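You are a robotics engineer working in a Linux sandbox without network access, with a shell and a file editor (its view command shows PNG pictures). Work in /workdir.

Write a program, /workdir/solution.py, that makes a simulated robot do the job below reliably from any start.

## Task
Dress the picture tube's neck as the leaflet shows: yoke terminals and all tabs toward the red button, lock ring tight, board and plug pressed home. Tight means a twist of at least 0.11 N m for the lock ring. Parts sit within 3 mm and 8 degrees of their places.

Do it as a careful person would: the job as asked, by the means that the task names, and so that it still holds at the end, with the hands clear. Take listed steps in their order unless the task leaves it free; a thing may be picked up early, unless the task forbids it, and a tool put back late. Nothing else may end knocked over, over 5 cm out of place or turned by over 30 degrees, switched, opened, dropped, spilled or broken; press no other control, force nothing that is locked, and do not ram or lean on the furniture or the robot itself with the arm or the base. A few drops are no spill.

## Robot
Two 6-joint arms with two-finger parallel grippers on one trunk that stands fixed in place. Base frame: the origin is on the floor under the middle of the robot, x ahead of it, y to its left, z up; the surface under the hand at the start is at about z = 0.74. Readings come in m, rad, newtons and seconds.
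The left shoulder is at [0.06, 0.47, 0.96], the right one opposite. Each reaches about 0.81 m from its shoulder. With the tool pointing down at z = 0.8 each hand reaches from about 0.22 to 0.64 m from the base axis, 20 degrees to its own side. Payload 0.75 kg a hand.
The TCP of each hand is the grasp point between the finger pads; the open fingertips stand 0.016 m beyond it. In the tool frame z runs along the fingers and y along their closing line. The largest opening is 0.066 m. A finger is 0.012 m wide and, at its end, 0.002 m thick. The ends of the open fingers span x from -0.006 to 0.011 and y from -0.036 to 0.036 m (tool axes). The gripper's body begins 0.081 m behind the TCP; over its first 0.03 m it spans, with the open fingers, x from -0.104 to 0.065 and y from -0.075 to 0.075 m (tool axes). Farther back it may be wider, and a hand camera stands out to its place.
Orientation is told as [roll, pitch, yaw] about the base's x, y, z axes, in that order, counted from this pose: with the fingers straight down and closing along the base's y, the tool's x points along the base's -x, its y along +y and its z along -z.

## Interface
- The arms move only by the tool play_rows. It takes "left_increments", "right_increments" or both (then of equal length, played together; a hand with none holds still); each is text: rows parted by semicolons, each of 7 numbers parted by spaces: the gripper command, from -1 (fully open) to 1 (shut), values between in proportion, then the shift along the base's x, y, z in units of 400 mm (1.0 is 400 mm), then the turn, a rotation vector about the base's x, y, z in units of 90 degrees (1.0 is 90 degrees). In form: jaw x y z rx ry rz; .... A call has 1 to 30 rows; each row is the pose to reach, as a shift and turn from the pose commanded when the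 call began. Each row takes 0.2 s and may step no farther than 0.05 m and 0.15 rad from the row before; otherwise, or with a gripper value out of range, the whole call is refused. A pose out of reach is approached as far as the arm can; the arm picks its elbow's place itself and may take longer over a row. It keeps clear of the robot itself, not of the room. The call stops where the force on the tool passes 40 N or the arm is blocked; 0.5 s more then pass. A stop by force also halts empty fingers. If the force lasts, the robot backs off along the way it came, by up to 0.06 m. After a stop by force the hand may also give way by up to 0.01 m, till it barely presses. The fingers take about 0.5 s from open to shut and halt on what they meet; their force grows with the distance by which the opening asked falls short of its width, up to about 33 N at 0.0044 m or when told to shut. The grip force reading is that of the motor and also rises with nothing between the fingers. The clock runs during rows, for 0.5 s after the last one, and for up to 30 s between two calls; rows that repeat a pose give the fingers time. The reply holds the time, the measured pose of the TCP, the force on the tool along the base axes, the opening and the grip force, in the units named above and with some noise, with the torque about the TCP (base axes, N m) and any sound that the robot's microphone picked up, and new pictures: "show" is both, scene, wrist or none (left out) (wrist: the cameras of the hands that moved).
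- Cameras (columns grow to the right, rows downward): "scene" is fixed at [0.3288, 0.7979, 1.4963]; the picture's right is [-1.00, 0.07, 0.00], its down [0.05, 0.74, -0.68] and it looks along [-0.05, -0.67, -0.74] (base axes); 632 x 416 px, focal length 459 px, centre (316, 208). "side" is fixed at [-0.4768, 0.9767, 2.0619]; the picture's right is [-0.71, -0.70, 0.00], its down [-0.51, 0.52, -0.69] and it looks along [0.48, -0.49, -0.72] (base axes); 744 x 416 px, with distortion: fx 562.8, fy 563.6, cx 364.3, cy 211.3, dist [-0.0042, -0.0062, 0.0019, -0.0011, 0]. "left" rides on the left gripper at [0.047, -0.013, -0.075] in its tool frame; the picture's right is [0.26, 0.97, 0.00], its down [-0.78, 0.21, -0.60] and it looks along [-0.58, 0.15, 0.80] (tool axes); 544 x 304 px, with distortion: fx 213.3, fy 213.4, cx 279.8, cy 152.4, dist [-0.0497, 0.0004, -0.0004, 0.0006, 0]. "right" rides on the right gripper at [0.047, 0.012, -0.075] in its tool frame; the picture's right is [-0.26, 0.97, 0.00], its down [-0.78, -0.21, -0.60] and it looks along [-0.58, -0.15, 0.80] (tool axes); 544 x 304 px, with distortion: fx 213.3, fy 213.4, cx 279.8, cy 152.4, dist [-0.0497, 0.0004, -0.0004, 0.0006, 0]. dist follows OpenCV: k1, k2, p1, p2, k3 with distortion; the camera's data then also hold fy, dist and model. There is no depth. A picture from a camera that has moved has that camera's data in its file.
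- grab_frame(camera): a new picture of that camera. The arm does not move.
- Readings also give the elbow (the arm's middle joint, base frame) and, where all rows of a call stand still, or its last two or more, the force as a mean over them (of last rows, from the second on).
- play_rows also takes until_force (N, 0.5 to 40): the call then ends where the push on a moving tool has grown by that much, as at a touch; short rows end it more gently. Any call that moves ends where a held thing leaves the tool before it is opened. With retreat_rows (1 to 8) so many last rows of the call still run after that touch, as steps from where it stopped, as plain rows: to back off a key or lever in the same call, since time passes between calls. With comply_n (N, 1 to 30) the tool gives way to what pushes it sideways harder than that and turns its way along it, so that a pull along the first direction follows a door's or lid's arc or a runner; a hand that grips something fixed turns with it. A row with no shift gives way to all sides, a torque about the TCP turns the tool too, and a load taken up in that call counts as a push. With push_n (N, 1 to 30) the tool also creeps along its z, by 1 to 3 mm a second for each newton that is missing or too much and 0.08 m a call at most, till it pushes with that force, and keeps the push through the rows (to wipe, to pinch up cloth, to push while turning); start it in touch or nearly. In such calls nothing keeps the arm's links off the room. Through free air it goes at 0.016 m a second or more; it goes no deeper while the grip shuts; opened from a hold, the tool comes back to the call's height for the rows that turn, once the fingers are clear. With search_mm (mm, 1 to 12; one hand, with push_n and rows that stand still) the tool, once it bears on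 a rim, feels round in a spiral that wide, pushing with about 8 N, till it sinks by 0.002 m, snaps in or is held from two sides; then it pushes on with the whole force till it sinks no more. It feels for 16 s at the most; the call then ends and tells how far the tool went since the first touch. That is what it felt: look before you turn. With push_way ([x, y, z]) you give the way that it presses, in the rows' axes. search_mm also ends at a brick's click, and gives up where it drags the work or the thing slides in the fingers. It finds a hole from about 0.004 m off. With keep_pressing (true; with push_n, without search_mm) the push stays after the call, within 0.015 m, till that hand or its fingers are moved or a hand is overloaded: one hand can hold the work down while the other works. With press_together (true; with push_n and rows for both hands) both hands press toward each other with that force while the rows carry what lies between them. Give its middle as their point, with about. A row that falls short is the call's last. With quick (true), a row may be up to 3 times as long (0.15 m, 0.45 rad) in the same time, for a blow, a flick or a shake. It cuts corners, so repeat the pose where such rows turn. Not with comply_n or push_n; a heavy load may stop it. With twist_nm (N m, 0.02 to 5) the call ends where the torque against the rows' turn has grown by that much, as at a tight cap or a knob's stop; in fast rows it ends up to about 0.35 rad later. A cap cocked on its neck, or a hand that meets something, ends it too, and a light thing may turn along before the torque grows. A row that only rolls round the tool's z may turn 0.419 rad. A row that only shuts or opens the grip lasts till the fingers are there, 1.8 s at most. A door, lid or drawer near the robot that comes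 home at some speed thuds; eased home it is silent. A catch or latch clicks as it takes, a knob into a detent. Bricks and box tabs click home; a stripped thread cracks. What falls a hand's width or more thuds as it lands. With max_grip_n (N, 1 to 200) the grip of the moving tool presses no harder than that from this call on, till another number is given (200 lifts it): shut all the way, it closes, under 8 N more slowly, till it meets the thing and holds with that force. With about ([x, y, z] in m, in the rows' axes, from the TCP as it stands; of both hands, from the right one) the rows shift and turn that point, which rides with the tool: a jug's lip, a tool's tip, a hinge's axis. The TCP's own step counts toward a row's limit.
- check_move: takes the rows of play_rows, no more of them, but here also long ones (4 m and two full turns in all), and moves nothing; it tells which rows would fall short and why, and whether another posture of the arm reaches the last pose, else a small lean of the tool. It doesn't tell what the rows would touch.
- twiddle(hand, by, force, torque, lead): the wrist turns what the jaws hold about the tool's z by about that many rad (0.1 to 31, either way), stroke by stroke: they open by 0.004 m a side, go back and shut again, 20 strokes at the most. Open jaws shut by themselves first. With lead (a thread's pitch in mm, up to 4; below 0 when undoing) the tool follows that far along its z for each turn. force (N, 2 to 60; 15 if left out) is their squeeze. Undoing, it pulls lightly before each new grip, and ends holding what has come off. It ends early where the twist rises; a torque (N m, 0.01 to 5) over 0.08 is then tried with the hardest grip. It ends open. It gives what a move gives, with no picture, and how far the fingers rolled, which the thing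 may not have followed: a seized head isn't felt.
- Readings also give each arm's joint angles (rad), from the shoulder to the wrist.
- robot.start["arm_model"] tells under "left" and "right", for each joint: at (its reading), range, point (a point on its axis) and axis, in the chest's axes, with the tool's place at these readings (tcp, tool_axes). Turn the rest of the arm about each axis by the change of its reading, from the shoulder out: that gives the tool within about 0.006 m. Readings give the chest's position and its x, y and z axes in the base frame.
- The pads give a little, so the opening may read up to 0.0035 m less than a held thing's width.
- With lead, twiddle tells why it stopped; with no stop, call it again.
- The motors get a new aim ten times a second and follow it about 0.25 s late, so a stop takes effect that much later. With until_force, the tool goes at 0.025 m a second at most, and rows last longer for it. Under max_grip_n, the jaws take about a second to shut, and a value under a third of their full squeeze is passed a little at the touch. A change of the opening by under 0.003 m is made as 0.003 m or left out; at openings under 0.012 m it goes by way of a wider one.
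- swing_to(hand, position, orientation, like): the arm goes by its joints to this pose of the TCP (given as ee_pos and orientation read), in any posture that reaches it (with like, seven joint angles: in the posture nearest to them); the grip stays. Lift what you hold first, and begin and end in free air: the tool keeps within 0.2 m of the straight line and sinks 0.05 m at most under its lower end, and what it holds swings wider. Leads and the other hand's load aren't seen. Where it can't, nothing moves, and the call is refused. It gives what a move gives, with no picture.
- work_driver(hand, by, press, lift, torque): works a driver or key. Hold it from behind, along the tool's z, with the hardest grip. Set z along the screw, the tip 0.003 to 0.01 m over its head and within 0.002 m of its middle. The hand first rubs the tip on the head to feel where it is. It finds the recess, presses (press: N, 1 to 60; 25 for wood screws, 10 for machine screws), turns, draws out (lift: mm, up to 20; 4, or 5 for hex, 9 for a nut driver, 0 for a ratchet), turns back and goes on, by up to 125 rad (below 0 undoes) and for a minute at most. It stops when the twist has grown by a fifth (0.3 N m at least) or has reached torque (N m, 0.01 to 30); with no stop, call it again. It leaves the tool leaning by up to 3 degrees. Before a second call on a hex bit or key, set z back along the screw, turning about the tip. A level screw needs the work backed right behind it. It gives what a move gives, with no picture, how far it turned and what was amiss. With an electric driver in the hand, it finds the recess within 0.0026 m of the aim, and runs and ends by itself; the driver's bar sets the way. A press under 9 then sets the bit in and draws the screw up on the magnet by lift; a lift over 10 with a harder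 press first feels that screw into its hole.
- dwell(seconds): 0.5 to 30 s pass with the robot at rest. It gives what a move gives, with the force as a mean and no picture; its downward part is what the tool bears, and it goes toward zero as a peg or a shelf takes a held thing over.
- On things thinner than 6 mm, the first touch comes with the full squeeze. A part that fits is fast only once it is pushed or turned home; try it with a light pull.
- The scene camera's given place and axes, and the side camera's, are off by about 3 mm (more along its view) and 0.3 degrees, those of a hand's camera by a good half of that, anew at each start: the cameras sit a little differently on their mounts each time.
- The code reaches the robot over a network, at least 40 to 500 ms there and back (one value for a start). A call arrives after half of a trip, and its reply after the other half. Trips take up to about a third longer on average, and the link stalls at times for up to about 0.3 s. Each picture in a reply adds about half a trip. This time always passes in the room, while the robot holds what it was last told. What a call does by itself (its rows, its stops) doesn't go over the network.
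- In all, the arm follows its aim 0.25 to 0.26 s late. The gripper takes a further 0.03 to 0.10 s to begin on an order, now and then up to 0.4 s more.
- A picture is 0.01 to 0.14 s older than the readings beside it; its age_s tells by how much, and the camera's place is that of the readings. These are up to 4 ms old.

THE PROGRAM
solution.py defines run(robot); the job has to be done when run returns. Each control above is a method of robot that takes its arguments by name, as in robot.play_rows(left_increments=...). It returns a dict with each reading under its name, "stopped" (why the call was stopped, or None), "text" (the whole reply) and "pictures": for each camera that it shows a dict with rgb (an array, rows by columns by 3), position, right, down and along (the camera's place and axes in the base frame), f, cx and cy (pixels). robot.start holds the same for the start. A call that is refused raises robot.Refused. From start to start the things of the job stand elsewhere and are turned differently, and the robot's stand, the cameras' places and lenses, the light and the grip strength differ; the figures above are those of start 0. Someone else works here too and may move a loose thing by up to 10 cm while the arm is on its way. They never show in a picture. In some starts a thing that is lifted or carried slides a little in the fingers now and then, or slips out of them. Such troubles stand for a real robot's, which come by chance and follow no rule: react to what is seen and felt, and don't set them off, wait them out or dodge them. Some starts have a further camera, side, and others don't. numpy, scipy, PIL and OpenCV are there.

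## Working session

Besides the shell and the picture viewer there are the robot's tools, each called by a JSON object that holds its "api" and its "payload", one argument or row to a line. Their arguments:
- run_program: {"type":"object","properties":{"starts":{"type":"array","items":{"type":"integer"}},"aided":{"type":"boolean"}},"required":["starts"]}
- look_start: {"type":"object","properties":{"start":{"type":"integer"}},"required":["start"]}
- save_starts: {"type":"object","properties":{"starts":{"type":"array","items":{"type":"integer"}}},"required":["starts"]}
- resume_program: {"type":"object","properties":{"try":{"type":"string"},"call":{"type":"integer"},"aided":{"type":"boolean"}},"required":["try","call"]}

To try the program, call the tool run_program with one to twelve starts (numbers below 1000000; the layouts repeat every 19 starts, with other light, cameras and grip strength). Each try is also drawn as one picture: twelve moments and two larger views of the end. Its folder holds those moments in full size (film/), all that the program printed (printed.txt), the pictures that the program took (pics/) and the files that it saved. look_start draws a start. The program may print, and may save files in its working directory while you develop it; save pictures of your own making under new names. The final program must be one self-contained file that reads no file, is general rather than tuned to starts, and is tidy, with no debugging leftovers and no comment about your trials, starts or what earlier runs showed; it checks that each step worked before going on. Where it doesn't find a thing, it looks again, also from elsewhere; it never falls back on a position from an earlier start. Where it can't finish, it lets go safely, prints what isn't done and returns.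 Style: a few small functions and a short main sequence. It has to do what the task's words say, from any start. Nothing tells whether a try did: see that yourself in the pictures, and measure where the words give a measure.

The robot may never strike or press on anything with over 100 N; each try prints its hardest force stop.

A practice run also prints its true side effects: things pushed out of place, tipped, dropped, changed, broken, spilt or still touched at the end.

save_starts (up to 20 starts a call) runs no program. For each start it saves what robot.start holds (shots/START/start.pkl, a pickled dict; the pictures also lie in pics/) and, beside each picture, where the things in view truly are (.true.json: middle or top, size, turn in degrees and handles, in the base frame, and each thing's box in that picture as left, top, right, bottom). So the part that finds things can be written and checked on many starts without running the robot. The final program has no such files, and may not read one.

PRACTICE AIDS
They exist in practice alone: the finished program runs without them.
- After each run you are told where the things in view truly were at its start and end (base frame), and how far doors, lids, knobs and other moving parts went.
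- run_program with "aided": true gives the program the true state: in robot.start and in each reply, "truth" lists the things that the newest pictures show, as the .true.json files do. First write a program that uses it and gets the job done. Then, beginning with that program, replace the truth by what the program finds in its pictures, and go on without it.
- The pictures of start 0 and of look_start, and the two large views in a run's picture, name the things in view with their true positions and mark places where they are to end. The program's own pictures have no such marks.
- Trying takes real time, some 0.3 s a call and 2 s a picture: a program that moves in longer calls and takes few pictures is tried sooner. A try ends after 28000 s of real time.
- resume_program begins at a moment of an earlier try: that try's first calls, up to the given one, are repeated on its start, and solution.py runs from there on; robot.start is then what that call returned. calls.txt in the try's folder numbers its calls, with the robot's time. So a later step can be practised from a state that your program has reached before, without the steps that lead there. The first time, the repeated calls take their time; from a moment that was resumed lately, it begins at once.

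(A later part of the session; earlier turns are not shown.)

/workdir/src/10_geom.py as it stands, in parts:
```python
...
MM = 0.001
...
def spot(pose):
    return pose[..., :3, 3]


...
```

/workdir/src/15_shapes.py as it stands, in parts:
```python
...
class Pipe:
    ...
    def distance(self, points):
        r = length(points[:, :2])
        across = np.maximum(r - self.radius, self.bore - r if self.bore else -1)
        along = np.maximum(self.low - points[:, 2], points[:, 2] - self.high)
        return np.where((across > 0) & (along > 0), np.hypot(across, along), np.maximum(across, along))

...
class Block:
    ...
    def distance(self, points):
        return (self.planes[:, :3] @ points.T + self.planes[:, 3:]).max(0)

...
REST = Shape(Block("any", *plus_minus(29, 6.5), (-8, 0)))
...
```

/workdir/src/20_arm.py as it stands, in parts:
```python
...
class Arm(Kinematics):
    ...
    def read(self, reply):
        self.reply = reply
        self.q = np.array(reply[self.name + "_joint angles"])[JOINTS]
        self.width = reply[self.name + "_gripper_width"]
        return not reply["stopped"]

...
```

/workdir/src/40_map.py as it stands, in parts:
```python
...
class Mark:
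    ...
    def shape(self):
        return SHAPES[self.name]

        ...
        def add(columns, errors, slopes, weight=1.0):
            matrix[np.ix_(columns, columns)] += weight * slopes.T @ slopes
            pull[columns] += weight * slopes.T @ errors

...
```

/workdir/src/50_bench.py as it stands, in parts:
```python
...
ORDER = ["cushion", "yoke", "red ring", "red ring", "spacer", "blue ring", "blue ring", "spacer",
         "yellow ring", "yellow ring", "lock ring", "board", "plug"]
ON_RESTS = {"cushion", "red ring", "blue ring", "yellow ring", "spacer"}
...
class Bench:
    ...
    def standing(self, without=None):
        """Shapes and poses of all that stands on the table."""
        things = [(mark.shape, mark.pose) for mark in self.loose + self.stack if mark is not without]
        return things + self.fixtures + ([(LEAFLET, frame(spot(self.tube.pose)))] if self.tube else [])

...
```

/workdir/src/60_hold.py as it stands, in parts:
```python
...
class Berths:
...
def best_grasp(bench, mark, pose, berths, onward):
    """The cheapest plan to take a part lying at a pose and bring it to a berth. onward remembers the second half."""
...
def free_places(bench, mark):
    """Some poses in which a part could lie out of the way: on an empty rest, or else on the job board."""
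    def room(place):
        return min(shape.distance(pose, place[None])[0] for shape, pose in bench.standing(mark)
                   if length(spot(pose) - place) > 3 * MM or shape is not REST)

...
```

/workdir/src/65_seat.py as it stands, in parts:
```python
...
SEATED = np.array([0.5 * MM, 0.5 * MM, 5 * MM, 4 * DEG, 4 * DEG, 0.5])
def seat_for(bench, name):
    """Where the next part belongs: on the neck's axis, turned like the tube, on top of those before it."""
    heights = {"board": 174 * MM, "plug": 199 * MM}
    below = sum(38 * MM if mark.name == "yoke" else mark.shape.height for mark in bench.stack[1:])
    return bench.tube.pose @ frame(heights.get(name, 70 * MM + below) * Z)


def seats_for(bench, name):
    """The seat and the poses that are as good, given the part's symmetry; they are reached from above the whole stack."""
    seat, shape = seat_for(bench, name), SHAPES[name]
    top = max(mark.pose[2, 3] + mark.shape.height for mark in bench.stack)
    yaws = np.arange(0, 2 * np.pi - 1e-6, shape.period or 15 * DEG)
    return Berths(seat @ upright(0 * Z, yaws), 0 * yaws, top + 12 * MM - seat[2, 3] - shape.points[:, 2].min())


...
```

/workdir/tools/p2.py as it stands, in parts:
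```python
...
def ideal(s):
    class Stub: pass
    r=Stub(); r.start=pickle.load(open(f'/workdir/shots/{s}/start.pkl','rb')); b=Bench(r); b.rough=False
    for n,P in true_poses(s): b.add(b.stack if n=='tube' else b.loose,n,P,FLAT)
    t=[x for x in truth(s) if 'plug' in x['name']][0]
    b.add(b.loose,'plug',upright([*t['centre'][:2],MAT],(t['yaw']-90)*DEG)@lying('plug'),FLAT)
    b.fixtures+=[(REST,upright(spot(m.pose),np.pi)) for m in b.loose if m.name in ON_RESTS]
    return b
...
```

```bash
cd /workdir; cat src/50_bench.py src/55_ways.py
```

```text
# ---------------------------------------------------------------- the bench

ORDER = ["cushion", "yoke", "red ring", "red ring", "spacer", "blue ring", "blue ring", "spacer",
         "yellow ring", "yellow ring", "lock ring", "board", "plug"]
ON_RESTS = {"cushion", "red ring", "blue ring", "yellow ring", "spacer"}
TILE = 0.1
TILES = np.array(list(itertools.product(np.arange(0.23, 0.6, TILE), np.arange(-0.55, 0.7, TILE), [MAT])))


class Bench:
    """What stands where, as far as the cameras have shown it."""

    def __init__(self, robot):
        self.robot = robot
        self.arms = [Arm(robot, name) for name in ("left", "right")]
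        self.marks, self.loose, self.stack = [], [], []
        self.fixtures = [(PLATFORM, frame())]
        self.rough = True

    @property
    def tube(self):
        return next((mark for mark in self.stack + self.loose if mark.name == "tube"), None)

    def missing(self):
        found = [mark.name for mark in self.loose + self.stack] + [arm.held for arm in self.arms]
        return [name for name in SHAPES if found.count(name) < (["tube"] + ORDER).count(name)]

    def standing(self, without=None):
        """Shapes and poses of all that stands on the table."""
        things = [(mark.shape, mark.pose) for mark in self.loose + self.stack if mark is not without]
        return things + self.fixtures + ([(LEAFLET, frame(spot(self.tube.pose)))] if self.tube else [])

    def scenery(self, view, without=None):
        """The same in a camera's frame, with what its hand holds."""
        camera, arm = inverse(view.pose), view.arm
        held = [(SHAPES[arm.held], inverse(arm.eye) @ arm.grip)] if arm and arm.held else []
        return [(shape, camera @ pose) for shape, pose in self.standing(without)] + held

    def add(self, group, name, pose, spread, sightings=()):
        mark = Mark(name, pose, pose, spread, [s for s in sightings if s.arm])
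        self.marks.append(mark)
        group.append(mark)
        return mark

    def update(self, *views):
        self.marks = [mark for mark in self.marks if mark.sightings or mark in self.loose + self.stack]
        adjust(self.arms, self.marks, 4 if self.rough else 2)
        for view in (view for view in views if view.arm):
            view.pose = view.arm.camera_at(view.q)
        for mark in self.loose:
            if mark.spread is LOOSE and len(mark.sightings) > 2 and not self.rough:
                mark.lay_flat()

    def slide(self, view, name, pose, reach, step=20 * DEG):
        """Scores by colours for a thing near a pose, for each way of turning it, and its poses."""
        shape, camera = SHAPES[name], inverse(view.pose)
        plane = frame(spot(pose @ frame(shape.level * Z)))
        period = 2 * np.pi if name == "plug" else shape.period
        yaws = np.arange(0, period + 1e-6, step)[:-1 if period else None]
        scores, poses = match(view, shape, camera @ plane @ upright(0 * Z, yaws) @ inverse(plane) @ pose, camera @ plane, reach)
        return scores, view.pose @ poses

    def best_slide(self, *arguments):
        return max(zip(*self.slide(*arguments)), key=lambda found: found[0])

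    def measure(self, view, name, pose, others, flat):
        """Fit a thing that stands near a pose to a picture."""
        spread = [4 * MM, 4 * MM, 2 * MM, 2 * DEG, 2 * DEG, 10 * DEG] if flat else \
            [4 * MM, 4 * MM, 8 * MM, 8 * DEG, 8 * DEG, 10 * DEG]
        level = inverse(pose) @ frame(spot(pose @ frame(SHAPES[name].level * Z)))
        sighting = fit(view, SHAPES[name], inverse(view.pose) @ pose, spread, level, others)
        return sighting if sighting and sighting.share > 0.5 else None

    def recheck(self, view, mark):
        """Measure a loose thing anew, turn it the way that the pictures favour, or strike it off if it is gone."""
        others = self.scenery(view, mark)
        seen = share_seen(view, mark.shape, mark.pose, others)
        if seen < 0.55:
            return
        scores, poses = self.slide(view, mark.name, mark.pose, 45 * MM if self.rough else 8 * MM)
        mark.votes = 0.8 * mark.votes + scores * (seen / length(spot(view.pose) - mark.middle)) ** 3
        best = mark.votes.argmax()
        flat = mark.spread is FLAT and not self.rough
        sighting = self.measure(view, mark.name, poses[best], others, flat) if scores[best] > 0.2 else None
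        distance, angle = gap(mark.pose, poses[best])
        if sighting and (angle > 30 * DEG or distance > 6 * MM and not self.rough):
            self.rough or print("   reset", mark.name, round(scores[best], 2), distance * 1e3, angle / DEG)  # dev
            mark.pose, mark.sightings, mark.votes = poses[best], [], np.roll(mark.votes, -best)
            mark.expected = mark.pose
        if sighting:
            mark.note(sighting)
        elif seen > 0.9 and scores.max() < 0.15 and not self.rough:
            self.loose.remove(mark)
            print("   lost", mark.name, scores.max())  # dev

    def observe(self, view):
        """Take in a hand's picture: measure the things in it anew, and look for those that are missing."""
        for mark in list(self.loose):
            self.recheck(view, mark)
        for mark in self.stack:
            if (mark.name in ("tube", "yoke") or mark is self.stack[-1]) and length(spot(view.pose) - mark.middle) < 0.4:
                if sighting := self.measure(view, mark.name, mark.pose, self.scenery(view, mark), True):
                    mark.note(sighting)
        self.update(view)
        if self.missing():
            self.discover(view)
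        return view

    def stack_shift(self, view):
        """How far beside its mapped place the tube with its parts stands, going by this picture alone."""
        slopes, errors = [np.diag(1 / np.array([1.2, 1.2, 0.8])) / MM], [np.zeros(3)]
        for mark in self.stack:
            for s in (s for s in mark.sightings if s.q is view.q):
                errors.append(s.base + s.slope @ offset(view.pose @ s.pose, mark.pose))
                slopes.append(s.slope[:, :3] @ mark.pose[:3, :3].T)
                VERBOSE and print("      ", mark.name, round(s.share, 2), errors[-1] @ errors[-1])  # dev
        return -np.linalg.lstsq(np.vstack(slopes), np.concatenate(errors), rcond=None)[0]

    def discover(self, view):
        """Search a whole picture for the missing things."""
        finds = []
        for name in self.missing() if self.tube else ["tube"]:
            for tile in TILES:
                near = not view.arm or length(tile - spot(view.pose)) < 0.43
                if near and (not self.tube or length(tile - self.tube.middle) < 0.5):
                    pose = frame(tile + 8 * MM * Z * (name in ON_RESTS)) @ lying(name)
                    finds.append((*self.best_slide(view, name, pose, TILE / 2, np.pi), name))
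        for score, pose, name in sorted(finds, key=lambda find: -find[0]):
            if score < 0.25 or name not in self.missing():
                continue
            shape, others = SHAPES[name], self.scenery(view)
            for _ in range(2):
                score, pose = self.best_slide(view, name, pose, shape.size / 4 + 3 * MM)
            taken = any(length((mark.middle - spot(pose))[:2]) < max(mark.shape.radius, shape.radius) / 2
                        for mark in self.loose + self.stack)
            if score > 0.4 and not taken and share_seen(view, shape, pose, others) > 0.8:
                if sighting := self.measure(view, name, pose, others, False):
                    flat = self.rough and name not in ("yoke", "plug")
                    self.add(self.loose, name, pose, FLAT if flat else LOOSE, [sighting])
                    self.rough or print("   found", name, round(score, 2), spot(pose) * 1e3, heading(pose) / DEG)  # dev
        self.update(view)

    def review(self, views):
        """Measure everything again, now that the arms' errors are roughly known. Forget what only one picture shows."""
        self.update(*views)
        self.rough = False
        for mark in self.marks:
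            mark.sightings = []
        for mark in self.loose:
            for view in views:
                others = self.scenery(view, mark)
                if share_seen(view, mark.shape, mark.pose, others) > 0.55:
                    mark.sightings += filter(None, [self.measure(view, mark.name, mark.pose, others, mark.spread is FLAT)])
        self.loose = [mark for mark in self.loose if mark.sightings]
        self.update()


# ---------------------------------------------------------------- ways through the room

PARK = np.array([-0.1, -0.39, 1.8, 0, 1.73, 0])
# Where the left hand goes to see the table from a safe height: x, y, yaw and lean. The right hand mirrors it.
STATIONS = [(0.32, 0.42, 0, -20), (0.40, 0.40, -70, -15), (0.30, 0.30, 40, -15), (0.36, 0.24, -30, -25),
            (0.42, 0.28, -120, -5), (0.33, 0.14, -60, 0), (0.29, 0.15, 10, -10), (0.28, 0.05, -10, 0)]
SWEEP = np.array([0.6, 0.6, 0.5, 0.2, 0.2, 0.12])  # about how far the hand moves for a radian of each joint
DETOURS = np.array([[swivel, -rise, -bend, 0, 0, 0] for swivel in (0, -0.15, 0.15)
                    for rise, bend in ((0.15, 0), (0.3, 0), (0.5, 0), (0.3, -0.2), (0.5, -0.4), (0.1, 0.2))])


def clearance(bench, arm, q, opening=None, without=None):
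    """The least room that the arm has at any of these joint readings; with an opening, its fingers and load as well."""
    tool, (elbow, wrist, _) = arm.tool_at(q), arm.links(q)
    groups = [(apply(tool, HAND.points), 2 * MM), (np.linspace(elbow, wrist, 8), 42 * MM)]
    if opening is not None:
        groups.append((apply(tool, fingers(opening).points), 0))
        if arm.held and arm.held != without:
            groups.append((apply(tool @ arm.grip, SHAPES[arm.held].points), 0))
    points = np.concatenate([group.reshape(-1, 3) for group, _ in groups])
    margins = np.concatenate([np.full(group.size // 3, margin) for group, margin in groups])
    floor = points[:, 2] - LEVELS.min()
    if bench.tube:
        floor = np.minimum(floor, JOB_BOARD.distance(frame(spot(bench.tube.pose)), points))
    least = (floor - margins + 3 * MM * (margins == 0)).min()
    for shape, pose in bench.standing(without):
        near = length(points - spot(pose)) < shape.size + 0.08
        if near.any():
            least = min(least, (shape.distance(pose, points[near]) - margins[near]).min())
    return least


def stretch(a, b):
    """Joint readings, close together, from a to b."""
    return np.linspace(a, b, 3 + int(abs(b - a) @ SWEEP / 0.02))


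def route(bench, arm, goal):
    """Joint readings by way of which the arm gets to its goal with room to spare, or None."""
    @functools.cache
    def room(q):
        return clearance(bench, arm, np.array(q), arm.width)

    def detours(q):
        lifted = arm.joints_for(shifted(arm.tool_at(q), np.outer([0.04, 0.08, 0.14, 0.2], Z)), q[3])
        options = [*lifted, *(q + DETOURS), np.r_[q[0], PARK[1:3], q[3:]], PARK]
        return [q] + [option for option in options if arm.room(option) > 0 and room(tuple(option)) > 25 * MM]

    @functools.cache
    def clear(a, b):
        path = stretch(np.array(a), np.array(b))
        if a[4] * b[4] < 0:
            return clearance(bench, arm, path, arm.width) > 70 * MM
        near_end = min(room(a), room(b), 26 * MM) - 4 * MM
        return clearance(bench, arm, path[1:-1], arm.width) > near_end and \
            (len(path) < 10 or clearance(bench, arm, path[4:-4], arm.width) > 18 * MM)

    routes = [np.array([arm.q, a, b, goal]) for a, b in itertools.product(detours(arm.q), detours(goal))]
    for stops in sorted(routes, key=lambda stops: (abs(np.diff(stops, axis=0)) @ SWEEP).sum()):
        if all(clear(*map(tuple, stops[i:i + 2])) for i in (0, 2, 1)):
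            return stops[1:]
    return None


def swing_along(arm, goal):
    """Swing to the goal, in shorter parts where the tool would stray far from the straight line."""
    if abs(goal - arm.q).max() < 0.03:
        return
    path = spot(arm.forward(stretch(arm.q, goal)))
    straight = np.linspace(path[0], path[-1], len(path))
    if length(path - straight).max() > 0.13 or path[:, 2].min() < straight[:, 2].min() - 0.025:
        swing_along(arm, (arm.q + goal) / 2)
        swing_along(arm, goal)
    elif not arm.swing(goal):
        raise Trouble(f"the {arm.name} arm was stopped: {arm.reply['stopped']}")


def travel(bench, arm, goal):
    """Take an arm to these joint readings, with the other one out of the way."""
    for other in bench.arms:
        if other is not arm and abs(other.q - PARK).max() > 0.1 and goal is not PARK:
            travel(bench, other, PARK)
    stops = route(bench, arm, goal)
    if stops is None:
        raise Trouble(f"the {arm.name} arm finds no free way")
    for stop in stops:
        swing_along(arm, stop)


def awkwardness(arm, q):
    """A cost for joint readings: high near the limits and near a straight wrist, endless past them."""
    room, bend = arm.room(q), abs(q[..., 4])
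    return np.where((room > 0.03) & (bend > 0.15), ramp(room, 0.2, 0) ** 2 + ramp(bend, 0.45, 0.15) ** 2, np.inf)


def cheapest(costs, surcharge, tries=400):
    """Index and amount of the lowest cost, counting a surcharge that is dear to work out. The index may be None."""
    best, least = None, np.inf
    for flat in np.argsort(costs, axis=None)[:tries]:
        index = np.unravel_index(flat, costs.shape)
        if costs[index] >= least - 0.05:
            break
        if (total := costs[index] + surcharge(index)) < least:
            best, least = index, total
    return best, least


def unless(good):
    return 0.0 if good else np.inf


def tightness(bench, arm, q, opening, without=None, least=MM, roomy=25 * MM):
    """A cost for joint readings that bring the hand close to things, endless where it or the fingers touch them."""
    if clearance(bench, arm, q, opening, without) < least:
        return np.inf
    room = clearance(bench, arm, q, None, without)
    return 2 * ramp(room, roomy, 3 * MM) ** 2 + unless(room > 3 * MM)


def inspect(bench, arm, point, distance, toward, slope=45 * DEG):
    """Look at a point from a distance, as nearly as can be from the side given by a heading and at a slope."""
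    yaws, leans = np.meshgrid(np.arange(0, 360, 15) * DEG, np.arange(-36, 50, 12) * DEG)
    sight = unit(np.array([-0.27, 0, 1]))
    axes = hand_axes(yaws, leans)
    poses = frame(point - axes @ (spot(arm.eye) + distance * sight), axes)
    q = arm.joints_for(poses)
    wanted = -turn(Z, toward) @ turn(Y, np.pi / 2 - slope) @ Z
    costs = 3 * angle_between(axes @ sight, wanted) ** 2 + awkwardness(arm, q)
    best, _ = cheapest(costs, lambda i: unless(clearance(bench, arm, q[i], arm.width) > 20 * MM))
    if best is not None:
        travel(bench, arm, q[best])
        return bench.observe(arm.look())
    return None


def survey(bench):
    """Look over the whole table, first with the fixed camera and then with each hand's."""
    for arm in bench.arms:
        travel(bench, arm, PARK)
    overview = View(bench.robot.grab_frame(camera="scene")["pictures"]["scene"])
    bench.discover(overview)
    views = []
    for arm in bench.arms:
        for x, y, yaw, lean in STATIONS:
            pose = frame((x, -arm.side * y, 0.99), hand_axes(-arm.side * yaw * DEG, lean * DEG))
            swing_along(arm, arm.joints_for(pose))
            views.append(bench.observe(arm.look()))
        swing_along(arm, PARK)
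    bench.review(views)
    if bench.missing():
        for view in views:
            bench.discover(view)
        bench.review(views)
    if not bench.tube:
        raise Trouble("the picture tube is not to be seen")
    bench.stack.append(bench.loose.pop(bench.loose.index(bench.tube)))
    bench.fixtures += [(REST, upright(spot(mark.pose), heading(bench.tube.pose)))
                       for mark in bench.loose if mark.name in ON_RESTS]
```

```bash
cd /workdir; cat src/60_hold.py src/65_seat.py; cat dev/rec.py dev/r1.py tools/p2.py tools/build.sh
```

```text
# ---------------------------------------------------------------- choosing how to hold things

@dataclass
class Grasp:
    """A tool pose in a part's frame, the part's width between the fingers, and how much it is disliked."""
    tool: np.ndarray
    width: float
    cost: float

    @property
    def opening(self):
        return min(self.width + 14 * MM, OPEN)


@dataclass
class Plan:
    """How to take a part: q holds the joint readings on the way in."""
    cost: float
    mark: Mark = None
    arm: Arm = None
    grasp: Grasp = None
    q: np.ndarray = None


LEANS = np.arange(-48, 49, 8) * DEG
YAWS = np.arange(0, 360, 15) * DEG


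def pinch(yaw, lean, lowest):
    """The tool pose that pinches round a part's axis, with the lowest corner of the fingertips at a height."""
    axes = hand_axes(yaw, lean)
    corner = FINGERTIP + 5 * MM * X * np.sign(lean)
    contact = FINGERTIP + 5 * MM * X * np.clip(lean / (40 * DEG), -1, 1)
    origin = -axes @ contact
    origin[2] = lowest - (axes @ corner)[2]
    return frame(origin, axes)


@functools.cache
def grasps(name, on_rest):
    """All the ways to hold a part. Thin rings hold best at a multiple of 30 degrees from their x axis."""
    def cost(lean):
        return (lean / (45 * DEG) - 0.2) ** 2

    if name == "plug":
        return [Grasp(frame(8 * MM * Z, hand_axes(yaw, lean)) @ frame(-FINGERTIP + depth * Z), 20 * MM, 0.2 - 40 * depth)
                for yaw in (0, np.pi) for lean in np.arange(-120, 121, 7.5) * DEG for depth in (2 * MM, 4.5 * MM)]
    if name == "board":
        return [Grasp(pinch(yaw * DEG, lean, 16 * MM), width * MM, cost(lean))
                for yaw, width in ((0, 20), (90, 12), (180, 20), (270, 12)) for lean in LEANS]
    if name == "yoke":
        return [Grasp(frame(74 * MM * Z, hand_axes(yaw, lean)) @ frame(-FINGERTIP + 8 * MM * Z), 30 * MM, cost(lean))
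                for yaw in YAWS for lean in LEANS]
    shape = SHAPES[name]
    lowest = -5 * MM if on_rest else 3 * MM if name == "lock ring" else -0.5 * MM
    return [Grasp(pinch(yaw, lean, lowest), 2 * shape.solids[0].radius - MM, cost(lean))
            for yaw in YAWS[::2 if shape.height < 5 * MM else 1] for lean in LEANS
            if shape.period == ROUND or abs(np.sin(yaw)) < 0.88]


def grasps_at(name, pose):
    return grasps(name, name in ON_RESTS and pose[2, 3] > MAT + 4 * MM)


def ways(arm, tools, rise=None):
    """Costs and joint readings for coming to tool poses: straight down from rise above, or else along the fingers."""
    back = -45 * MM * tools[..., :3, 2] if rise is None else rise * Z
    inner = arm.joints_for(tools)
    q = np.stack([arm.joints_for(shifted(tools, back * share), inner[..., 3]) for share in (1, 0.5)] + [inner], -2)
    steady = abs(np.diff(q, axis=-2)).max((-1, -2)) < 0.6
    return np.where(steady, awkwardness(arm, q).max(-1), np.inf), q


@dataclass
class Berths:
    """Poses where a part may be set down from rise above, each with a cost."""
    poses: np.ndarray
    costs: np.ndarray
    rise: float

    def choose(self, bench, arm, grasp, without, known=None):
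        """Cost, pose and joint readings of the best berth for a part held in a certain way."""
        def surcharge(index):
            key = (q[index][-1] / 0.01).round().tobytes()
            if key not in known:
                known[key] = tightness(bench, arm, q[index], grasp.width + 8 * MM, without, -MM, 14 * MM)
            return known[key]

        known = {} if known is None else known
        tools = self.poses @ grasp.tool
        lift = max(-apply(grasp.tool, fingers(grasp.width).points)[:, 2].min(), 0) + 1.5 * MM
        costs, q = ways(arm, shifted(tools, lift * Z), self.rise - lift)
        best, cost = cheapest(costs + self.costs, surcharge, 12)
        return (cost, None, None) if best is None else (cost, self.poses[best], q[best])


def best_grasp(bench, mark, pose, berths, onward):
    """The cheapest plan to take a part lying at a pose and bring it to a berth. onward remembers the second half."""
    def surcharge(index):
        arm, grasp = bench.arms[index[0]], options[index[1]]
        if (key := (arm.name, id(grasp))) not in onward:
            onward[key] = berths.choose(bench, arm, grasp, mark, onward.setdefault(arm.name, {}))[0]
        if onward[key] == np.inf or clearance(bench, arm, q[index][-1], grasp.width, mark) < 2 * MM:
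            return np.inf
        return onward[key] + tightness(bench, arm, q[index], grasp.opening, mark)

    options = grasps_at(mark.name, pose)
    tools = pose @ np.array([grasp.tool for grasp in options])
    costs, q = map(np.array, zip(*(ways(arm, tools) for arm in bench.arms)))
    best, cost = cheapest(costs + [grasp.cost for grasp in options], surcharge)
    return Plan(cost, mark, bench.arms[best[0]], options[best[1]], q[best]) if best else Plan(cost)


def free_places(bench, mark):
    """Some poses in which a part could lie out of the way: on an empty rest, or else on the job board."""
    def room(place):
        return min(shape.distance(pose, place[None])[0] for shape, pose in bench.standing(mark)
                   if length(spot(pose) - place) > 3 * MM or shape is not REST)

    tube = spot(bench.tube.pose)
    if mark.name in ON_RESTS:
        places = [spot(pose) for shape, pose in bench.fixtures if shape is REST and room(spot(pose)) > 35 * MM]
    else:
        grid = [tube + (x, y, 0) for x in np.arange(-0.15, 0.1, 0.03) for y in np.arange(-0.33, 0.34, 0.03)]
        places = [place for place in grid if room(place) > 50 * MM]
    spread = []
    for place in sorted(places, key=lambda place: abs(place[1])):
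        spread += [place] * all(length(place - other) > 65 * MM for other in spread)
    yaws = heading(bench.tube.pose) + np.arange(0, 2 * np.pi - 1e-6 if SHAPES[mark.name].period else 1e-6, 30 * DEG)
    return np.array([upright(place, yaw) @ lying(mark.name) for place in spread[:5] for yaw in yaws]).reshape(-1, 4, 4)


def way_stations(bench, mark, seats):
    """Berths where a part can be laid down to take a better hold of it, each with the cost of going on from there."""
    poses, onward = free_places(bench, mark), {}
    return Berths(poses, np.array([best_grasp(bench, mark, pose, seats, onward).cost for pose in poses]), 40 * MM)


# ---------------------------------------------------------------- taking hold of things

SLIP = np.array([1.5 * MM, 0.5 * MM, 1.5 * MM, 1.2 * DEG, 6 * DEG, 3 * DEG])
SLIPS = [np.array([x * MM, 0, z * MM, 0, tip * DEG, 0])
         for x, z in ((0, 0), (5, 0), (-5, 0), (0, 5), (0, -5)) for tip in (0, -14, 14)]


def grip_seen(bench, view, spread, widths, slip=np.zeros(6)):
    """How well the held part is seen near where it would be after a slip, and its pose in the tool frame."""
    arm = view.arm
    pads = frame(FINGERTIP - 4 * MM * Z)
    guess = inverse(arm.eye) @ pads @ nudge(slip) @ inverse(pads) @ arm.grip
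    sighting = fit(view, SHAPES[arm.held], guess, spread, inverse(arm.grip) @ pads, bench.scenery(view)[:-1], widths)
    return (sighting.share, arm.eye @ sighting.pose) if sighting else (0.0, arm.grip)


def feel_grip(bench, arm, fresh=False):
    """Look how the part sits in the fingers, with nothing in front of it. What is known stands unless it has slid."""
    view = arm.look()
    if arm.held != "cushion":
        fits = [(grip_seen(bench, view, SLIP / 30, (2,))[0] + 0.15 * (not fresh), arm.grip)]
        for slip in SLIPS:
            if max(share for share, _ in fits) < 0.7 or len(fits) == 1:
                fits.append(grip_seen(bench, view, SLIP, (5, 3, 2, 2), slip))
        share, grip = max(fits[fresh:], key=lambda found: found[0])
        print("   grip", np.array([f[0] for f in fits]), offset(inverse(arm.grip), inverse(grip)) * [1e3, 1e3, 1e3, 57, 57, 57], arm.width)  # dev
        if share < 0.45:
            raise Trouble(f"the {arm.held} is not seen in the fingers")
        arm.grip = grip
    return bench.observe(view)


def glance(bench, arm):
    return bench.observe(arm.look())


def moved(a, b):
    distance, angle = gap(a, b)
    return distance > 8 * MM or angle > 15 * DEG


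def take(bench, plan):
    """Pick a part up, after two close looks at it."""
    arm, mark, grasp, planned = plan.arm, plan.mark, plan.grasp, plan.mark.pose
    print(mark.name, arm.name, "cost %.2f lean %.0f" % (plan.cost, 180 - slant(grasp.tool) / DEG), grasp.tool[2, 0] < 0, plan.q[-1], "cpu %.0f" % time.process_time(), arm.reply["clock"])  # dev
    arm.open_to(grasp.opening)
    travel(bench, arm, plan.q[0])
    mark.spread = LOOSE
    for back in (20 * MM, 0):
        view = glance(bench, arm)
        if mark not in bench.loose or not mark.seen_in(view) or moved(planned, mark.pose):
            raise Trouble(f"the {mark.name} is not where it was")
        print("   mark", offset(planned, mark.pose) * [1e3, 1e3, 1e3, 57, 57, 57], mark.spread is FLAT, round(mark.sightings[-1].share, 2))  # dev
        arm.settle(mark.pose @ grasp.tool @ frame(-back * Z))
    arm.grip = inverse(arm.pose) @ mark.pose
    arm.open_to(grasp.width - 7 * MM if mark.name == "cushion" else 0)
    print("   width", arm.width, grasp.width, arm.reply[arm.name + "_gripper_force"], offset(mark.pose @ grasp.tool, arm.pose) * [1e3, 1e3, 1e3, 57, 57, 57])  # dev
    if not -10 * MM < arm.width - grasp.width < 4 * MM:
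        arm.open_to(grasp.opening)
        arm.go(arm.pose @ frame(-45 * MM * Z))
        raise Trouble(f"the fingers did not close on the {mark.name}")
    bench.loose.remove(mark)
    arm.held, arm.grip = mark.name, shifted(arm.grip, -arm.grip[1, 3] * Y * (mark.name not in ("yoke", "plug", "board")))
    arm.go(shifted(arm.pose @ frame(-30 * MM * Z), 15 * MM * Z), 5 * MM)
    feel_grip(bench, arm, True)


def carry_to(bench, arm, berths):
    """Bring the held part over the berth that suits its grip best, and tell which that is."""
    _, pose, q = berths.choose(bench, arm, Grasp(inverse(arm.grip), arm.width, 0), arm.held)
    if pose is None:
        raise Trouble(f"the {arm.held} cannot be set down as it is held")
    travel(bench, arm, q[0])
    return pose


def overhang(arm):
    """How far the fingertips stand out below the held part."""
    return -apply(inverse(arm.grip), fingers(arm.width).points)[:, 2].min()


def let_go(arm):
    arm.open_to(min(arm.width + 10 * MM, OPEN))
    arm.held = None


def put_down(bench, arm, berths):
    """Lay the held part down on the table or on a rest."""
    name, pose = arm.held, carry_to(bench, arm, berths)
    feel_grip(bench, arm)
    goal = shifted(pose, 0.7 * MM * Z) @ inverse(arm.grip)
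    goal[2, 3] += max(MAT + MM - apply(goal, fingers(arm.width).points)[:, 2].min(), 0)
    arm.settle(shifted(goal, 5 * MM * Z), MM)
    arm.go(goal, 2 * MM)
    let_go(arm)
    bench.add(bench.loose, name, pose, LOOSE)
    arm.go(arm.pose @ frame(-45 * MM * Z))
    glance(bench, arm)


# ---------------------------------------------------------------- putting things on the neck

SEATED = np.array([0.5 * MM, 0.5 * MM, 5 * MM, 4 * DEG, 4 * DEG, 0.5])


def seat_for(bench, name):
    """Where the next part belongs: on the neck's axis, turned like the tube, on top of those before it."""
    heights = {"board": 174 * MM, "plug": 199 * MM}
    below = sum(38 * MM if mark.name == "yoke" else mark.shape.height for mark in bench.stack[1:])
    return bench.tube.pose @ frame(heights.get(name, 70 * MM + below) * Z)


def seats_for(bench, name):
    """The seat and the poses that are as good, given the part's symmetry; they are reached from above the whole stack."""
    seat, shape = seat_for(bench, name), SHAPES[name]
    top = max(mark.pose[2, 3] + mark.shape.height for mark in bench.stack)
    yaws = np.arange(0, 2 * np.pi - 1e-6, shape.period or 15 * DEG)
    return Berths(seat @ upright(0 * Z, yaws), 0 * yaws, top + 12 * MM - seat[2, 3] - shape.points[:, 2].min())


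def mouth_height(bench, name):
    """How far above its seat a part meets what it has to fit on."""
    travels = {"cushion": 104 * MM, "yoke": 98 * MM, "board": 11 * MM, "plug": 8 * MM}
    return travels.get(name) or bench.stack[2].pose[2, 3] + SHAPES["yoke"].height - seat_for(bench, name)[2, 3]


def line_up(bench, arm, target, within, look):
    """Bring the held part to a pose by the tube, looking at both. Tells how far the tube is from its mapped place."""
    shift = np.zeros(3)
    for attempt in range(4):
        arm.settle(shifted(target(), shift) @ inverse(arm.grip), within)
        shift = bench.stack_shift(look(bench, arm))
        miss = offset(shifted(target(), shift), arm.pose @ arm.grip)
        print("   miss", miss * [1e3, 1e3, 1e3, 57, 57, 57], "shift", shift * 1e3)  # dev
        if length(miss[:2]) < within * (1 + attempt / 3) and abs(miss[2]) < 1.5 * MM and length(miss[3:]) < 2 * DEG:
            break
    return shift


def enter(bench, arm, above, clear):
    """Start the held part on what it fits on. Where it catches, draw back and aim again."""
    mouth, first = mouth_height(bench, arm.held), arm.grip
    for _ in range(4):
        shift = line_up(bench, arm, lambda: above(mouth + 2.5 * MM), 0.9 * MM, glance)
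        arm.go(shifted(above(mouth - 7 * MM), shift) @ inverse(arm.grip), 2 * MM)
        view = glance(bench, arm)
        share, grip = grip_seen(bench, view, SLIP * [0.3, 0.3, 0.3, 0.5, 1, 1], (3, 2))
        miss = offset(shifted(above(mouth), bench.stack_shift(view)), arm.pose @ grip)
        print("   entered", miss * [1e3, 1e3, 1e3, 57, 57, 57], "share", round(share, 2), "tipped %.1f" % (gap(grip, arm.grip)[1] / DEG), arm.reply[arm.name + "_force"])  # dev
        if share > 0.35 and miss[2] < -4 * MM and length(miss[3:5]) < 6 * DEG:
            return shift
        arm.go(shifted(arm.pose, (clear - mouth + 7 * MM) * Z), 3 * MM)
        feel_grip(bench, arm)
        if gap(first, arm.grip)[1] > 6 * DEG:
            break
    raise Trouble(f"the {arm.held} does not go on")


def thread_on(bench, arm):
    """Lower the held ring or yoke over the neck and let go of it on its seat."""
    name = arm.held
    seats = seats_for(bench, name)
    seat = carry_to(bench, arm, seats)
    spin, clear = inverse(seats.poses[0]) @ seat, seats.rise - 6 * MM

    def above(height):
        return shifted(seat_for(bench, name) @ spin, height * Z)

    shift = line_up(bench, arm, lambda: above(clear), 1.5 * MM, feel_grip)
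    if name in ("lock ring", "board", "plug"):  # dev
        return experiment(bench, arm, above)  # dev
    if name != "cushion":
        shift = enter(bench, arm, above, clear)
    end = above(max(1.5 * MM + overhang(arm), 0.5 * MM))
    arm.go(shifted(end, shift) @ inverse(arm.grip), 4 * MM)
    print("   down", offset(end, arm.pose @ arm.grip) * [1e3, 1e3, 1e3, 57, 57, 57], "%.1f" % (overhang(arm) * 1e3), arm.reply[arm.name + "_force"])  # dev
    let_go(arm)
    seat = above(0)
    mark = bench.add(bench.stack, name, seat, SEATED)
    for lift in (15 * MM, clear - 12 * MM):
        arm.go(shifted(arm.pose, lift * Z))
        glance(bench, arm)
    print("   seated", offset(seat, mark.pose) * [1e3, 1e3, 1e3, 57, 57, 57], np.array([s.share for s in mark.sightings]))  # dev


def fetch(bench, name):
    """Take a part of this kind in a way that lets it be fitted, laying it down in between where need be."""
    for _ in range(3):
        seats, onward = seats_for(bench, name), {}
        marks = [mark for mark in bench.loose if mark.name == name]
        plan = min((best_grasp(bench, mark, mark.pose, seats, onward) for mark in marks), key=lambda plan: plan.cost)
        stations = None
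        for mark in marks if plan.cost > 2 else ():
            berths = way_stations(bench, mark, seats)
            ferry = best_grasp(bench, mark, mark.pose, berths, {})
            print("   direct", plan.cost, "ferry", ferry.cost, len(berths.poses), time.process_time())  # dev
            if ferry.cost + 1 < plan.cost:
                plan, stations = ferry, berths
        if not plan.arm:
            break
        take(bench, plan)
        if not stations:
            return plan.arm
        put_down(bench, plan.arm, stations)
    raise Trouble(f"no way is found to bring the {name} to the neck")


def fit_part(bench, name):
    thread_on(bench, fetch(bench, name))

import pickle,time,os,sys
np.set_printoptions(precision=2,suppress=True,linewidth=200)
class Recorder:
    def __init__(s,robot):
        s.robot=robot; s.start=robot.start; s.Refused=robot.Refused; s.f=open('rec.pkl','wb'); s.n=-1; s.truth={}; s.keep('start',{},robot.start)
    def keep(s,name,k,r):
        s.n+=1; s.last=r
        if not isinstance(r,Exception):
            r=dict(r); r['pictures']={c:{**p,'rgb':cv2.imencode('.png',p['rgb'])[1]} for c,p in r.get('pictures',{}).items()}
        pickle.dump((name,k,r if isinstance(r,dict) else str(r)),s.f); s.f.flush()
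    def __getattr__(s,name):
        def call(**k):
            try: r=getattr(s.robot,name)(**k)
            except s.Refused as e: s.keep(name,k,e); print('REFUSED',name,e); raise
            s.keep(name,k,r)
            if r.get('stopped'): print(f'  [{s.n}] STOP',name,r['stopped'])
            for l in r['text'].split('\n'):
                if not l.startswith(('left_','right_','left joints allow','right joints allow','clock','chest')) and l.strip() and name!='grab_frame' and l not in str(r.get('stopped')): print(f'  [{s.n}] text:',l[:300])
            return r
        return call

def _globals(): return {id(v):k for k,v in globals().items() if isinstance(v,(type,np.ndarray,Shape))}
def checkpoint(bench,label):
    G=_globals(); rec=bench.robot
    class P(pickle.Pickler):
        def persistent_id(s,o): return '*robot' if o is rec else G.get(id(o))
    with open(f'cp_{rec.n}.pkl','wb') as f: P(f).dump(bench)
    print(f'== checkpoint {rec.n} {label} cpu {time.process_time():.0f}')
def restore(path,robot):
    class U(pickle.Unpickler):
        def persistent_load(s,k): return robot if k=='*robot' else globals()[k]
    return U(open(path,'rb')).load()
def begin(robot):
    """fresh bench, or the one of the checkpoint named in dev/resume.txt"""
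    robot=Recorder(robot)
    if robot.start['clock']<1: return Bench(robot),False
    d,n=open('/workdir/dev/resume.txt').read().split(); robot.n=int(n); open('first.txt','w').write(n); open('from.txt','w').write(d)
    return restore(f'/workdir/runs/{d}/cp_{n}.pkl',robot),True
VERBOSE=True

def experiment(bench,arm,above):
    checkpoint(bench,'above'); raise Trouble('stop here')
def run(robot):
    global VERBOSE; VERBOSE=False
    bench,resumed=begin(robot)
    try:
        if not resumed:
            survey(bench)
            print('survey',time.process_time(),bench.missing(),spot(bench.tube.pose)*1e3)
            for arm in bench.arms:
                for side,slope in((.2,30),(1.2,55),(2,35)):
                    inspect(bench,arm,spot(bench.tube.pose)+.13*Z,.2,np.pi+arm.side*side,slope*DEG)
        for name in ORDER[len(bench.stack)-1:]:
            checkpoint(bench,name); fit_part(bench,name)
    except Trouble as e: print('TROUBLE',e)

"""plans for every layout, from true poses"""
from lib import *
import lib; lib.VERBOSE=False
def ideal(s):
    class Stub: pass
    r=Stub(); r.start=pickle.load(open(f'/workdir/shots/{s}/start.pkl','rb')); b=Bench(r); b.rough=False
    for n,P in true_poses(s): b.add(b.stack if n=='tube' else b.loose,n,P,FLAT)
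    t=[x for x in truth(s) if 'plug' in x['name']][0]
    b.add(b.loose,'plug',upright([*t['centre'][:2],MAT],(t['yaw']-90)*DEG)@lying('plug'),FLAT)
    b.fixtures+=[(REST,upright(spot(m.pose),np.pi)) for m in b.loose if m.name in ON_RESTS]
    return b
if __name__=='__main__':
  for s in map(int,sys.argv[1:]):
    b=ideal(s); print('start',s,spot(b.tube.pose))
    for name in ORDER:
        t=time.time(); seats=seats_for(b,name); marks=[m for m in b.loose if m.name==name]; on={}
        plan=min((best_grasp(b,m,m.pose,seats,on) for m in marks),key=lambda p:p.cost); txt=f'  {name:12s} direct {plan.cost:.2f}'
        if plan.arm: txt+=f' {plan.arm.name} lean {180-slant(plan.grasp.tool)/DEG:.0f}'
        if plan.cost>2:
            for m in marks:
                B=way_stations(b,m,seats); f=best_grasp(b,m,m.pose,B,{}); txt+=f' | ferry {f.cost:.2f} ({np.isfinite(B.costs).sum()}/{len(B.costs)})'
                if f.cost+1<plan.cost: plan=f
        print(txt,'%.1fs'%(time.time()-t)); b.loose.remove(plan.mark or marks[0]); b.add(b.stack,name,seat_for(b,name),SEATED)
#!/bin/bash
# build.sh [extra files]: solution.py = src/*.py + extras
cd /workdir; cat src/*.py "$@" > solution.py; python3 -m py_compile solution.py && wc -l solution.py
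```

```bash
cd /workdir; cat tools/lib.py tools/fg.py tools/mont.py
```

```text
import sys,pickle,json,glob,time,os
os.environ['OMP_NUM_THREADS']=os.environ['OPENBLAS_NUM_THREADS']='1'
for _f in sorted(glob.glob('/workdir/src/*.py')): exec(compile(open(_f).read(),_f,'exec'))
from PIL import Image
cv2.setNumThreads(1)
np.set_printoptions(precision=2,suppress=True,linewidth=220)
def truth(s):
    d={}
    for f in glob.glob(f'/workdir/shots/{s%19}/pics/*.true.json'):
        for t in json.load(open(f))['things']: d[t['name'],tuple(t['centre'])]=t
    return list(d.values())
RINGS={(-.09,.16):'cushion',(-.09,.24):'red ring',(-.09,.315):'blue ring',(-.005,.315):'spacer',(-.09,-.16):'spacer',(-.09,-.235):'blue ring',(-.09,-.31):'yellow ring',(-.005,-.235):'yellow ring',(-.005,-.31):'red ring'}
def true_poses(s):
    T=truth(s); g=lambda n:[t for t in T if t['name']==n][0]
    tb=np.array(g('picture tube')['centre']); out=[('tube',upright([*tb[:2],MAT],np.pi))]
    for k,n in RINGS.items(): out.append((n,upright([*(tb[:2]+k),.756],0 if k in((-.09,.24),(-.09,-.31)) else np.pi)))
    for n,m in(('lock ring','lock ring'),('board','neck board'),('yoke','deflection yoke')):
        t=g(m); P=upright([*t['centre'][:2],MAT],(t['yaw']-90)*DEG)
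        out.append((n,P@frame([-.0025,0,0]) if n=='yoke' else P))
    return out
def overlay(view,items,size=300,zoom=None):
    """items: (shape, pose in camera, others); crop round the first"""
    c=view.project(apply(items[0][1],items[0][0].points)); lo,hi=c.min(0),c.max(0); mid=(lo+hi)/2; half=zoom or max((hi-lo).max()*.62,14); k=size/2/half
    M=np.array([[-k,0,size/2+k*mid[0]],[0,-k,size/2+k*mid[1]]])
    im=(255*np.clip(view.image[...,:3]/235,0,1)**.75)*(0.55+.45*view.image[...,3:])+(1-view.image[...,3:])*[0,0,40]
    im=cv2.warpAffine(im.astype(np.uint8),M,(size,size),flags=cv2.INTER_CUBIC)
    for shape,pose,others in items:
        pts,_,_,px,n,a,b=expected_edges(view,shape,pose,others)
        if len(pts)==0: continue
        sh,ok=find_edges(view,px,n,a,b,2)
        for p,q,o in zip(px,px+n*sh[:,None],ok):
            cv2.circle(im,tuple((M@[*p,1]*4).astype(int)),4,(0,255,255) if o else (255,0,255),-1,cv2.LINE_AA,2)
            if o: cv2.line(im,tuple((M@[*p,1]*4).astype(int)),tuple((M@[*q,1]*4).astype(int)),(255,255,0),1,cv2.LINE_AA,2)
    return im
def label(im,text):
    for i,t in enumerate(text.split('\n')): cv2.putText(im,t,(2,12+13*i),0,.42,(0,255,0),1,cv2.LINE_AA)
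    return im
def sheet(ims,cols=5,name='/workdir/v/a.png'):
    ims=list(ims)+[ims[0]*0]*(-len(ims)%cols)
    Image.fromarray(np.vstack([np.hstack(ims[i:i+cols]) for i in range(0,len(ims),cols)])).save(name)
def records(d):
    out=[]
    with open(f'/workdir/runs/{d}/rec.pkl','rb') as f:
        while True:
            try: n,k,r=pickle.load(f)
            except (EOFError,pickle.UnpicklingError): return out
            out.append((n,k,r))
def decoded(r): return {**r,'pictures':{c:{**p,'rgb':cv2.imdecode(p['rgb'],1)} for c,p in r['pictures'].items()}}
class Replay:
    class Refused(Exception): pass
    class End(Exception): pass
    def __init__(s,d): s.R=records(d); s.start=decoded(s.R[0][2]); s.n=0
    def __getattr__(s,name):
        def call(**k):
            s.n+=1
            if s.n>=len(s.R) or s.R[s.n][0]!=name: raise s.End(f'call {s.n} {name}')
            if isinstance(s.R[s.n][2],str): raise s.Refused(s.R[s.n][2])
            return decoded(s.R[s.n][2])
        return call
def compare(bench,s):
    TP=true_poses(s); t=[x for x in truth(s) if 'plug' in x['name']][0]; TP.append(('plug',upright(t['centre'],t['yaw']*DEG)))
    shift=spot(bench.tube.pose)-spot(TP[0][1]) if bench.tube else 0*Z; print(' tube shift',shift*1e3,'missing',bench.missing()); 
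    T=bench.tube.pose@inverse(TP[0][1]) if bench.tube else np.eye(4)
    for m in bench.loose+bench.stack:
        P=min([T@P for n,P in TP if n==m.name],key=lambda P:length(spot(P)-spot(m.pose)))
        if m.name=='plug': o=np.r_[(spot(m.pose@frame(4*MM*Z))-spot(P))*1e3,slant(m.pose)/DEG-t['tilt'],m.pose[2,1]/DEG,wrap(np.arctan2(m.pose[1,1],m.pose[0,1])-t['yaw']*DEG,np.pi)/DEG]
        else: o=offset(P,m.pose)*[1e3,1e3,1e3,57,57,57]; o[5]=wrap(o[5],m.shape.period*57.3) if m.shape.period else 0
        if length(o[:3])>1.5 or length(o[3:])>3 or len(m.sightings)<2 or os.environ.get('ALL'): print(f'   {m.name:12s} n={len(m.sightings)}',o.round(1),'flat' if m.spread is FLAT else 'loose')
exec(open('/workdir/dev/rec.py').read())
def replay_from(d,n):
    """bench of checkpoint n, with a robot that replays what followed"""
    r=Replay(d); first=int(open(f'/workdir/runs/{d}/first.txt').read()) if os.path.exists(f'/workdir/runs/{d}/first.txt') else 0
    r.n=n-first; src=d
    if n==first and first: src=open(f'/workdir/runs/{d}/from.txt').read()
    return restore(f'/workdir/runs/{src}/cp_{n}.pkl',r)
np.set_printoptions(precision=2,suppress=True,linewidth=220)
"""fg.py run checkpoint [first]: replay fit_part and draw each picture with a held part"""
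from lib import *
import lib; lib.VERBOSE=False
d,n=sys.argv[1],int(sys.argv[2]); b=replay_from(d,n); ims=[]
_ob=Bench.observe
def observe(bench,v):
    r=_ob(bench,v)
    if v.arm.held:
        sc=bench.scenery(v); y=bench.stack[min(2,len(bench.stack)-1)]
        ims.append(label(overlay(v,[(*sc[-1],sc[:-1]),(y.shape,inverse(v.pose)@y.pose,bench.scenery(v,y))],380),str(bench.robot.n)))
    return r
Bench.observe=observe
def experiment(*a): raise Trouble('x')
lib.experiment=experiment
try: fit_part(b,ORDER[len(b.stack)-1])
except (Trouble,Replay.End) as e: print('end',e)
i=int(sys.argv[3]) if len(sys.argv)>3 else 0
print(len(ims)); sheet(ims[i:i+12],4)
import sys
from PIL import Image, ImageDraw
# mont.py cols scale [r] files...
a=sys.argv[1:]; cols=int(a[0]); s=float(a[1]); a=a[2:]
rot=a[0]=='r'
if rot:a=a[1:]
crop=None
if ',' in a[0]: crop=tuple(map(int,a[0].split(','))); a=a[1:]
ims=[]
for f in a:
    im=Image.open(f).convert('RGB')
    if crop: im=im.crop(crop)
    if rot: im=im.rotate(180)
    im=im.resize((int(im.width*s),int(im.height*s)),Image.BICUBIC)
    ImageDraw.Draw(im).text((3,3),f.split('/')[-1][:-4],fill=(0,255,255))
    ims.append(im)
w=max(i.width for i in ims);h=max(i.height for i in ims)
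W=Image.new('RGB',(w*cols,h*((len(ims)+cols-1)//cols)))
for k,i in enumerate(ims): W.paste(i,(w*(k%cols),h*(k//cols)))
W.save('/workdir/v/a.png')
```

View /workdir/start0/pics/000_scene.png

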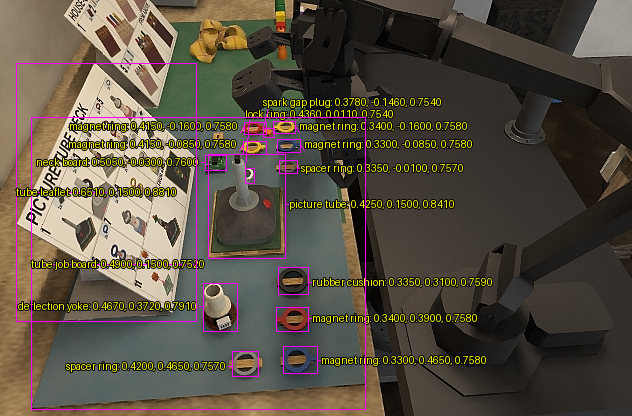

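```bash
cd /workdir/tools; cat > /tmp/d.py <<'E'
import sys; sys.path.insert(0,'/workdir/tools')
from p2 import *
b=ideal(0)
for name in ORDER[:3]:
    seats=seats_for(b,name); marks=[m for m in b.loose if m.name==name]; on={}
    plan=min((best_grasp(b,m,m.pose,seats,on) for m in marks),key=lambda p:p.cost)
    print(name,plan.cost,spot(plan.mark.pose)); b.loose.remove(plan.mark); b.add(b.stack,name,seat_for(b,name),SEATED)
m=[m for m in b.loose if m.name=='red ring'][0]
for sh,P in b.fixtures:
    if sh is REST:
        place=spot(P); print(place,[round(shape.distance(pose, place[None])[0]*1e3) for shape, pose in b.standing(m)])
print(spot(free_places(b,m))[::12])
E
python3 /tmp/d.py
```

```text
cushion 0.776758717511909 [0.33 0.31 0.76]
yoke 0.0004938271604938274 [0.47 0.37 0.75]
red ring 0.0004938271604938274 [0.33 0.39 0.76]
[0.33 0.31 0.76] [132, 156, 299, 372, 447, 381, 295, 317, 327, 30, 167, 149, 155, 140, 0, 74, 149, 149, 314, 389, 464, 389, 464, 182]
[0.33 0.39 0.76] [52, 92, 379, 452, 527, 460, 371, 397, 381, 78, 237, 229, 235, 140, 74, 0, 69, 69, 394, 469, 544, 469, 544, 182]
[0.33 0.46 0.76] [15, 64, 454, 527, 602, 534, 444, 472, 431, 123, 306, 304, 310, 140, 149, 69, 0, 56, 469, 544, 619, 544, 619, 182]
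[0.42 0.46 0.76] [62, 15, 462, 534, 608, 527, 433, 472, 474, 123, 294, 295, 310, 225, 149, 69, 56, 0, 469, 544, 619, 544, 619, 113]
[ 0.33 -0.01  0.76] [452, 462, 15, 52, 127, 70, 82, 147, 113, 30, 167, 149, 155, 140, 314, 394, 469, 469, 0, 69, 144, 69, 144, 182]
[ 0.33 -0.08  0.76] [527, 536, 54, 15, 52, 52, 118, 147, 63, 75, 232, 224, 230, 140, 389, 469, 544, 544, 69, 0, 69, 56, 69, 182]
[ 0.33 -0.16  0.76] [602, 610, 129, 52, 15, 70, 178, 147, 23, 120, 301, 299, 305, 140, 464, 544, 619, 619, 144, 69, 0, 69, 56, 182]
[ 0.42 -0.08  0.76] [534, 529, 92, 62, 70, 15, 76, 62, 65, 75, 216, 218, 230, 225, 389, 469, 544, 544, 69, 56, 69, 0, 69, 113]
[ 0.42 -0.16  0.76] [608, 604, 151, 90, 52, 52, 151, 107, 31, 120, 289, 291, 305, 225, 464, 544, 619, 619, 144, 69, 56, 69, 0, 113]
[[0.33 0.39 0.76]]
```

```bash
cd /workdir; python3 - <<'E'
s=open('src/60_hold.py').read()
old=s[s.index('    def room(place):'):s.index('    spread = []')]
new='''    def room(place, things):
        return min((shape.distance(pose, place[None])[0] for shape, pose in things), default=1)

    tube, things = spot(bench.tube.pose), bench.standing(mark)
    if mark.name in ON_RESTS:
        parts = [(other.shape, other.pose) for other in bench.loose if other is not mark]
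        places = [spot(pose) for shape, pose in bench.fixtures if shape is REST and room(spot(pose), parts) > 38 * MM]
    else:
        grid = [tube + (x, y, 0) for x in np.arange(-0.15, 0.1, 0.03) for y in np.arange(-0.33, 0.34, 0.03)]
        places = [place for place in grid if room(place, things) > 45 * MM]
'''
open('src/60_hold.py','w').write(s.replace(old,new))
E
tools/build.sh dev/rec.py dev/r1.py; echo "026_start4 316" > dev/resume.txt; cd tools; python3 p2.py 0 7
```

```text
1540 solution.py
start 0 [0.42 0.15 0.75]
  cushion      direct 0.78 left lean 40 1.4s
  yoke         direct 0.00 left lean 8 0.0s
  red ring     direct 0.00 left lean 8 0.1s
  red ring     direct inf | ferry inf (24/24) 0.9s
  spacer       direct 0.00 left lean 8 0.1s
  blue ring    direct 0.00 left lean 8 0.1s
  blue ring    direct 0.05 left lean 16 0.0s
  spacer       direct 0.00 left lean 8 0.0s
  yellow ring  direct 0.30 left lean 32 0.1s
  yellow ring  direct inf | ferry 0.00 (58/60) 2.1s
  lock ring    direct 0.06 left lean 16 0.3s
  board        direct 1.19 left lean 40 0.1s
  plug         direct inf | ferry inf (36/48) 1.3s
start 7 [0.38 0.15 0.75]
  cushion      direct 0.51 left lean 40 1.0s
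  yoke         direct 0.00 left lean 8 0.0s
  red ring     direct 0.00 left lean 8 0.1s
  red ring     direct 1.87 right lean 48 0.1s
  spacer       direct 0.00 left lean 8 0.1s
  blue ring    direct 0.00 left lean 8 0.2s
  blue ring    direct 0.29 left lean 8 0.2s
  spacer       direct 0.00 left lean 8 0.0s
  yellow ring  direct 0.11 left lean 24 0.2s
  yellow ring  direct 1.65 right lean 48 0.1s
  lock ring    direct 0.00 left lean 8 0.0s
  board        direct 0.00 left lean 8 0.0s
  plug         direct inf | ferry inf (36/48) 1.5s
```

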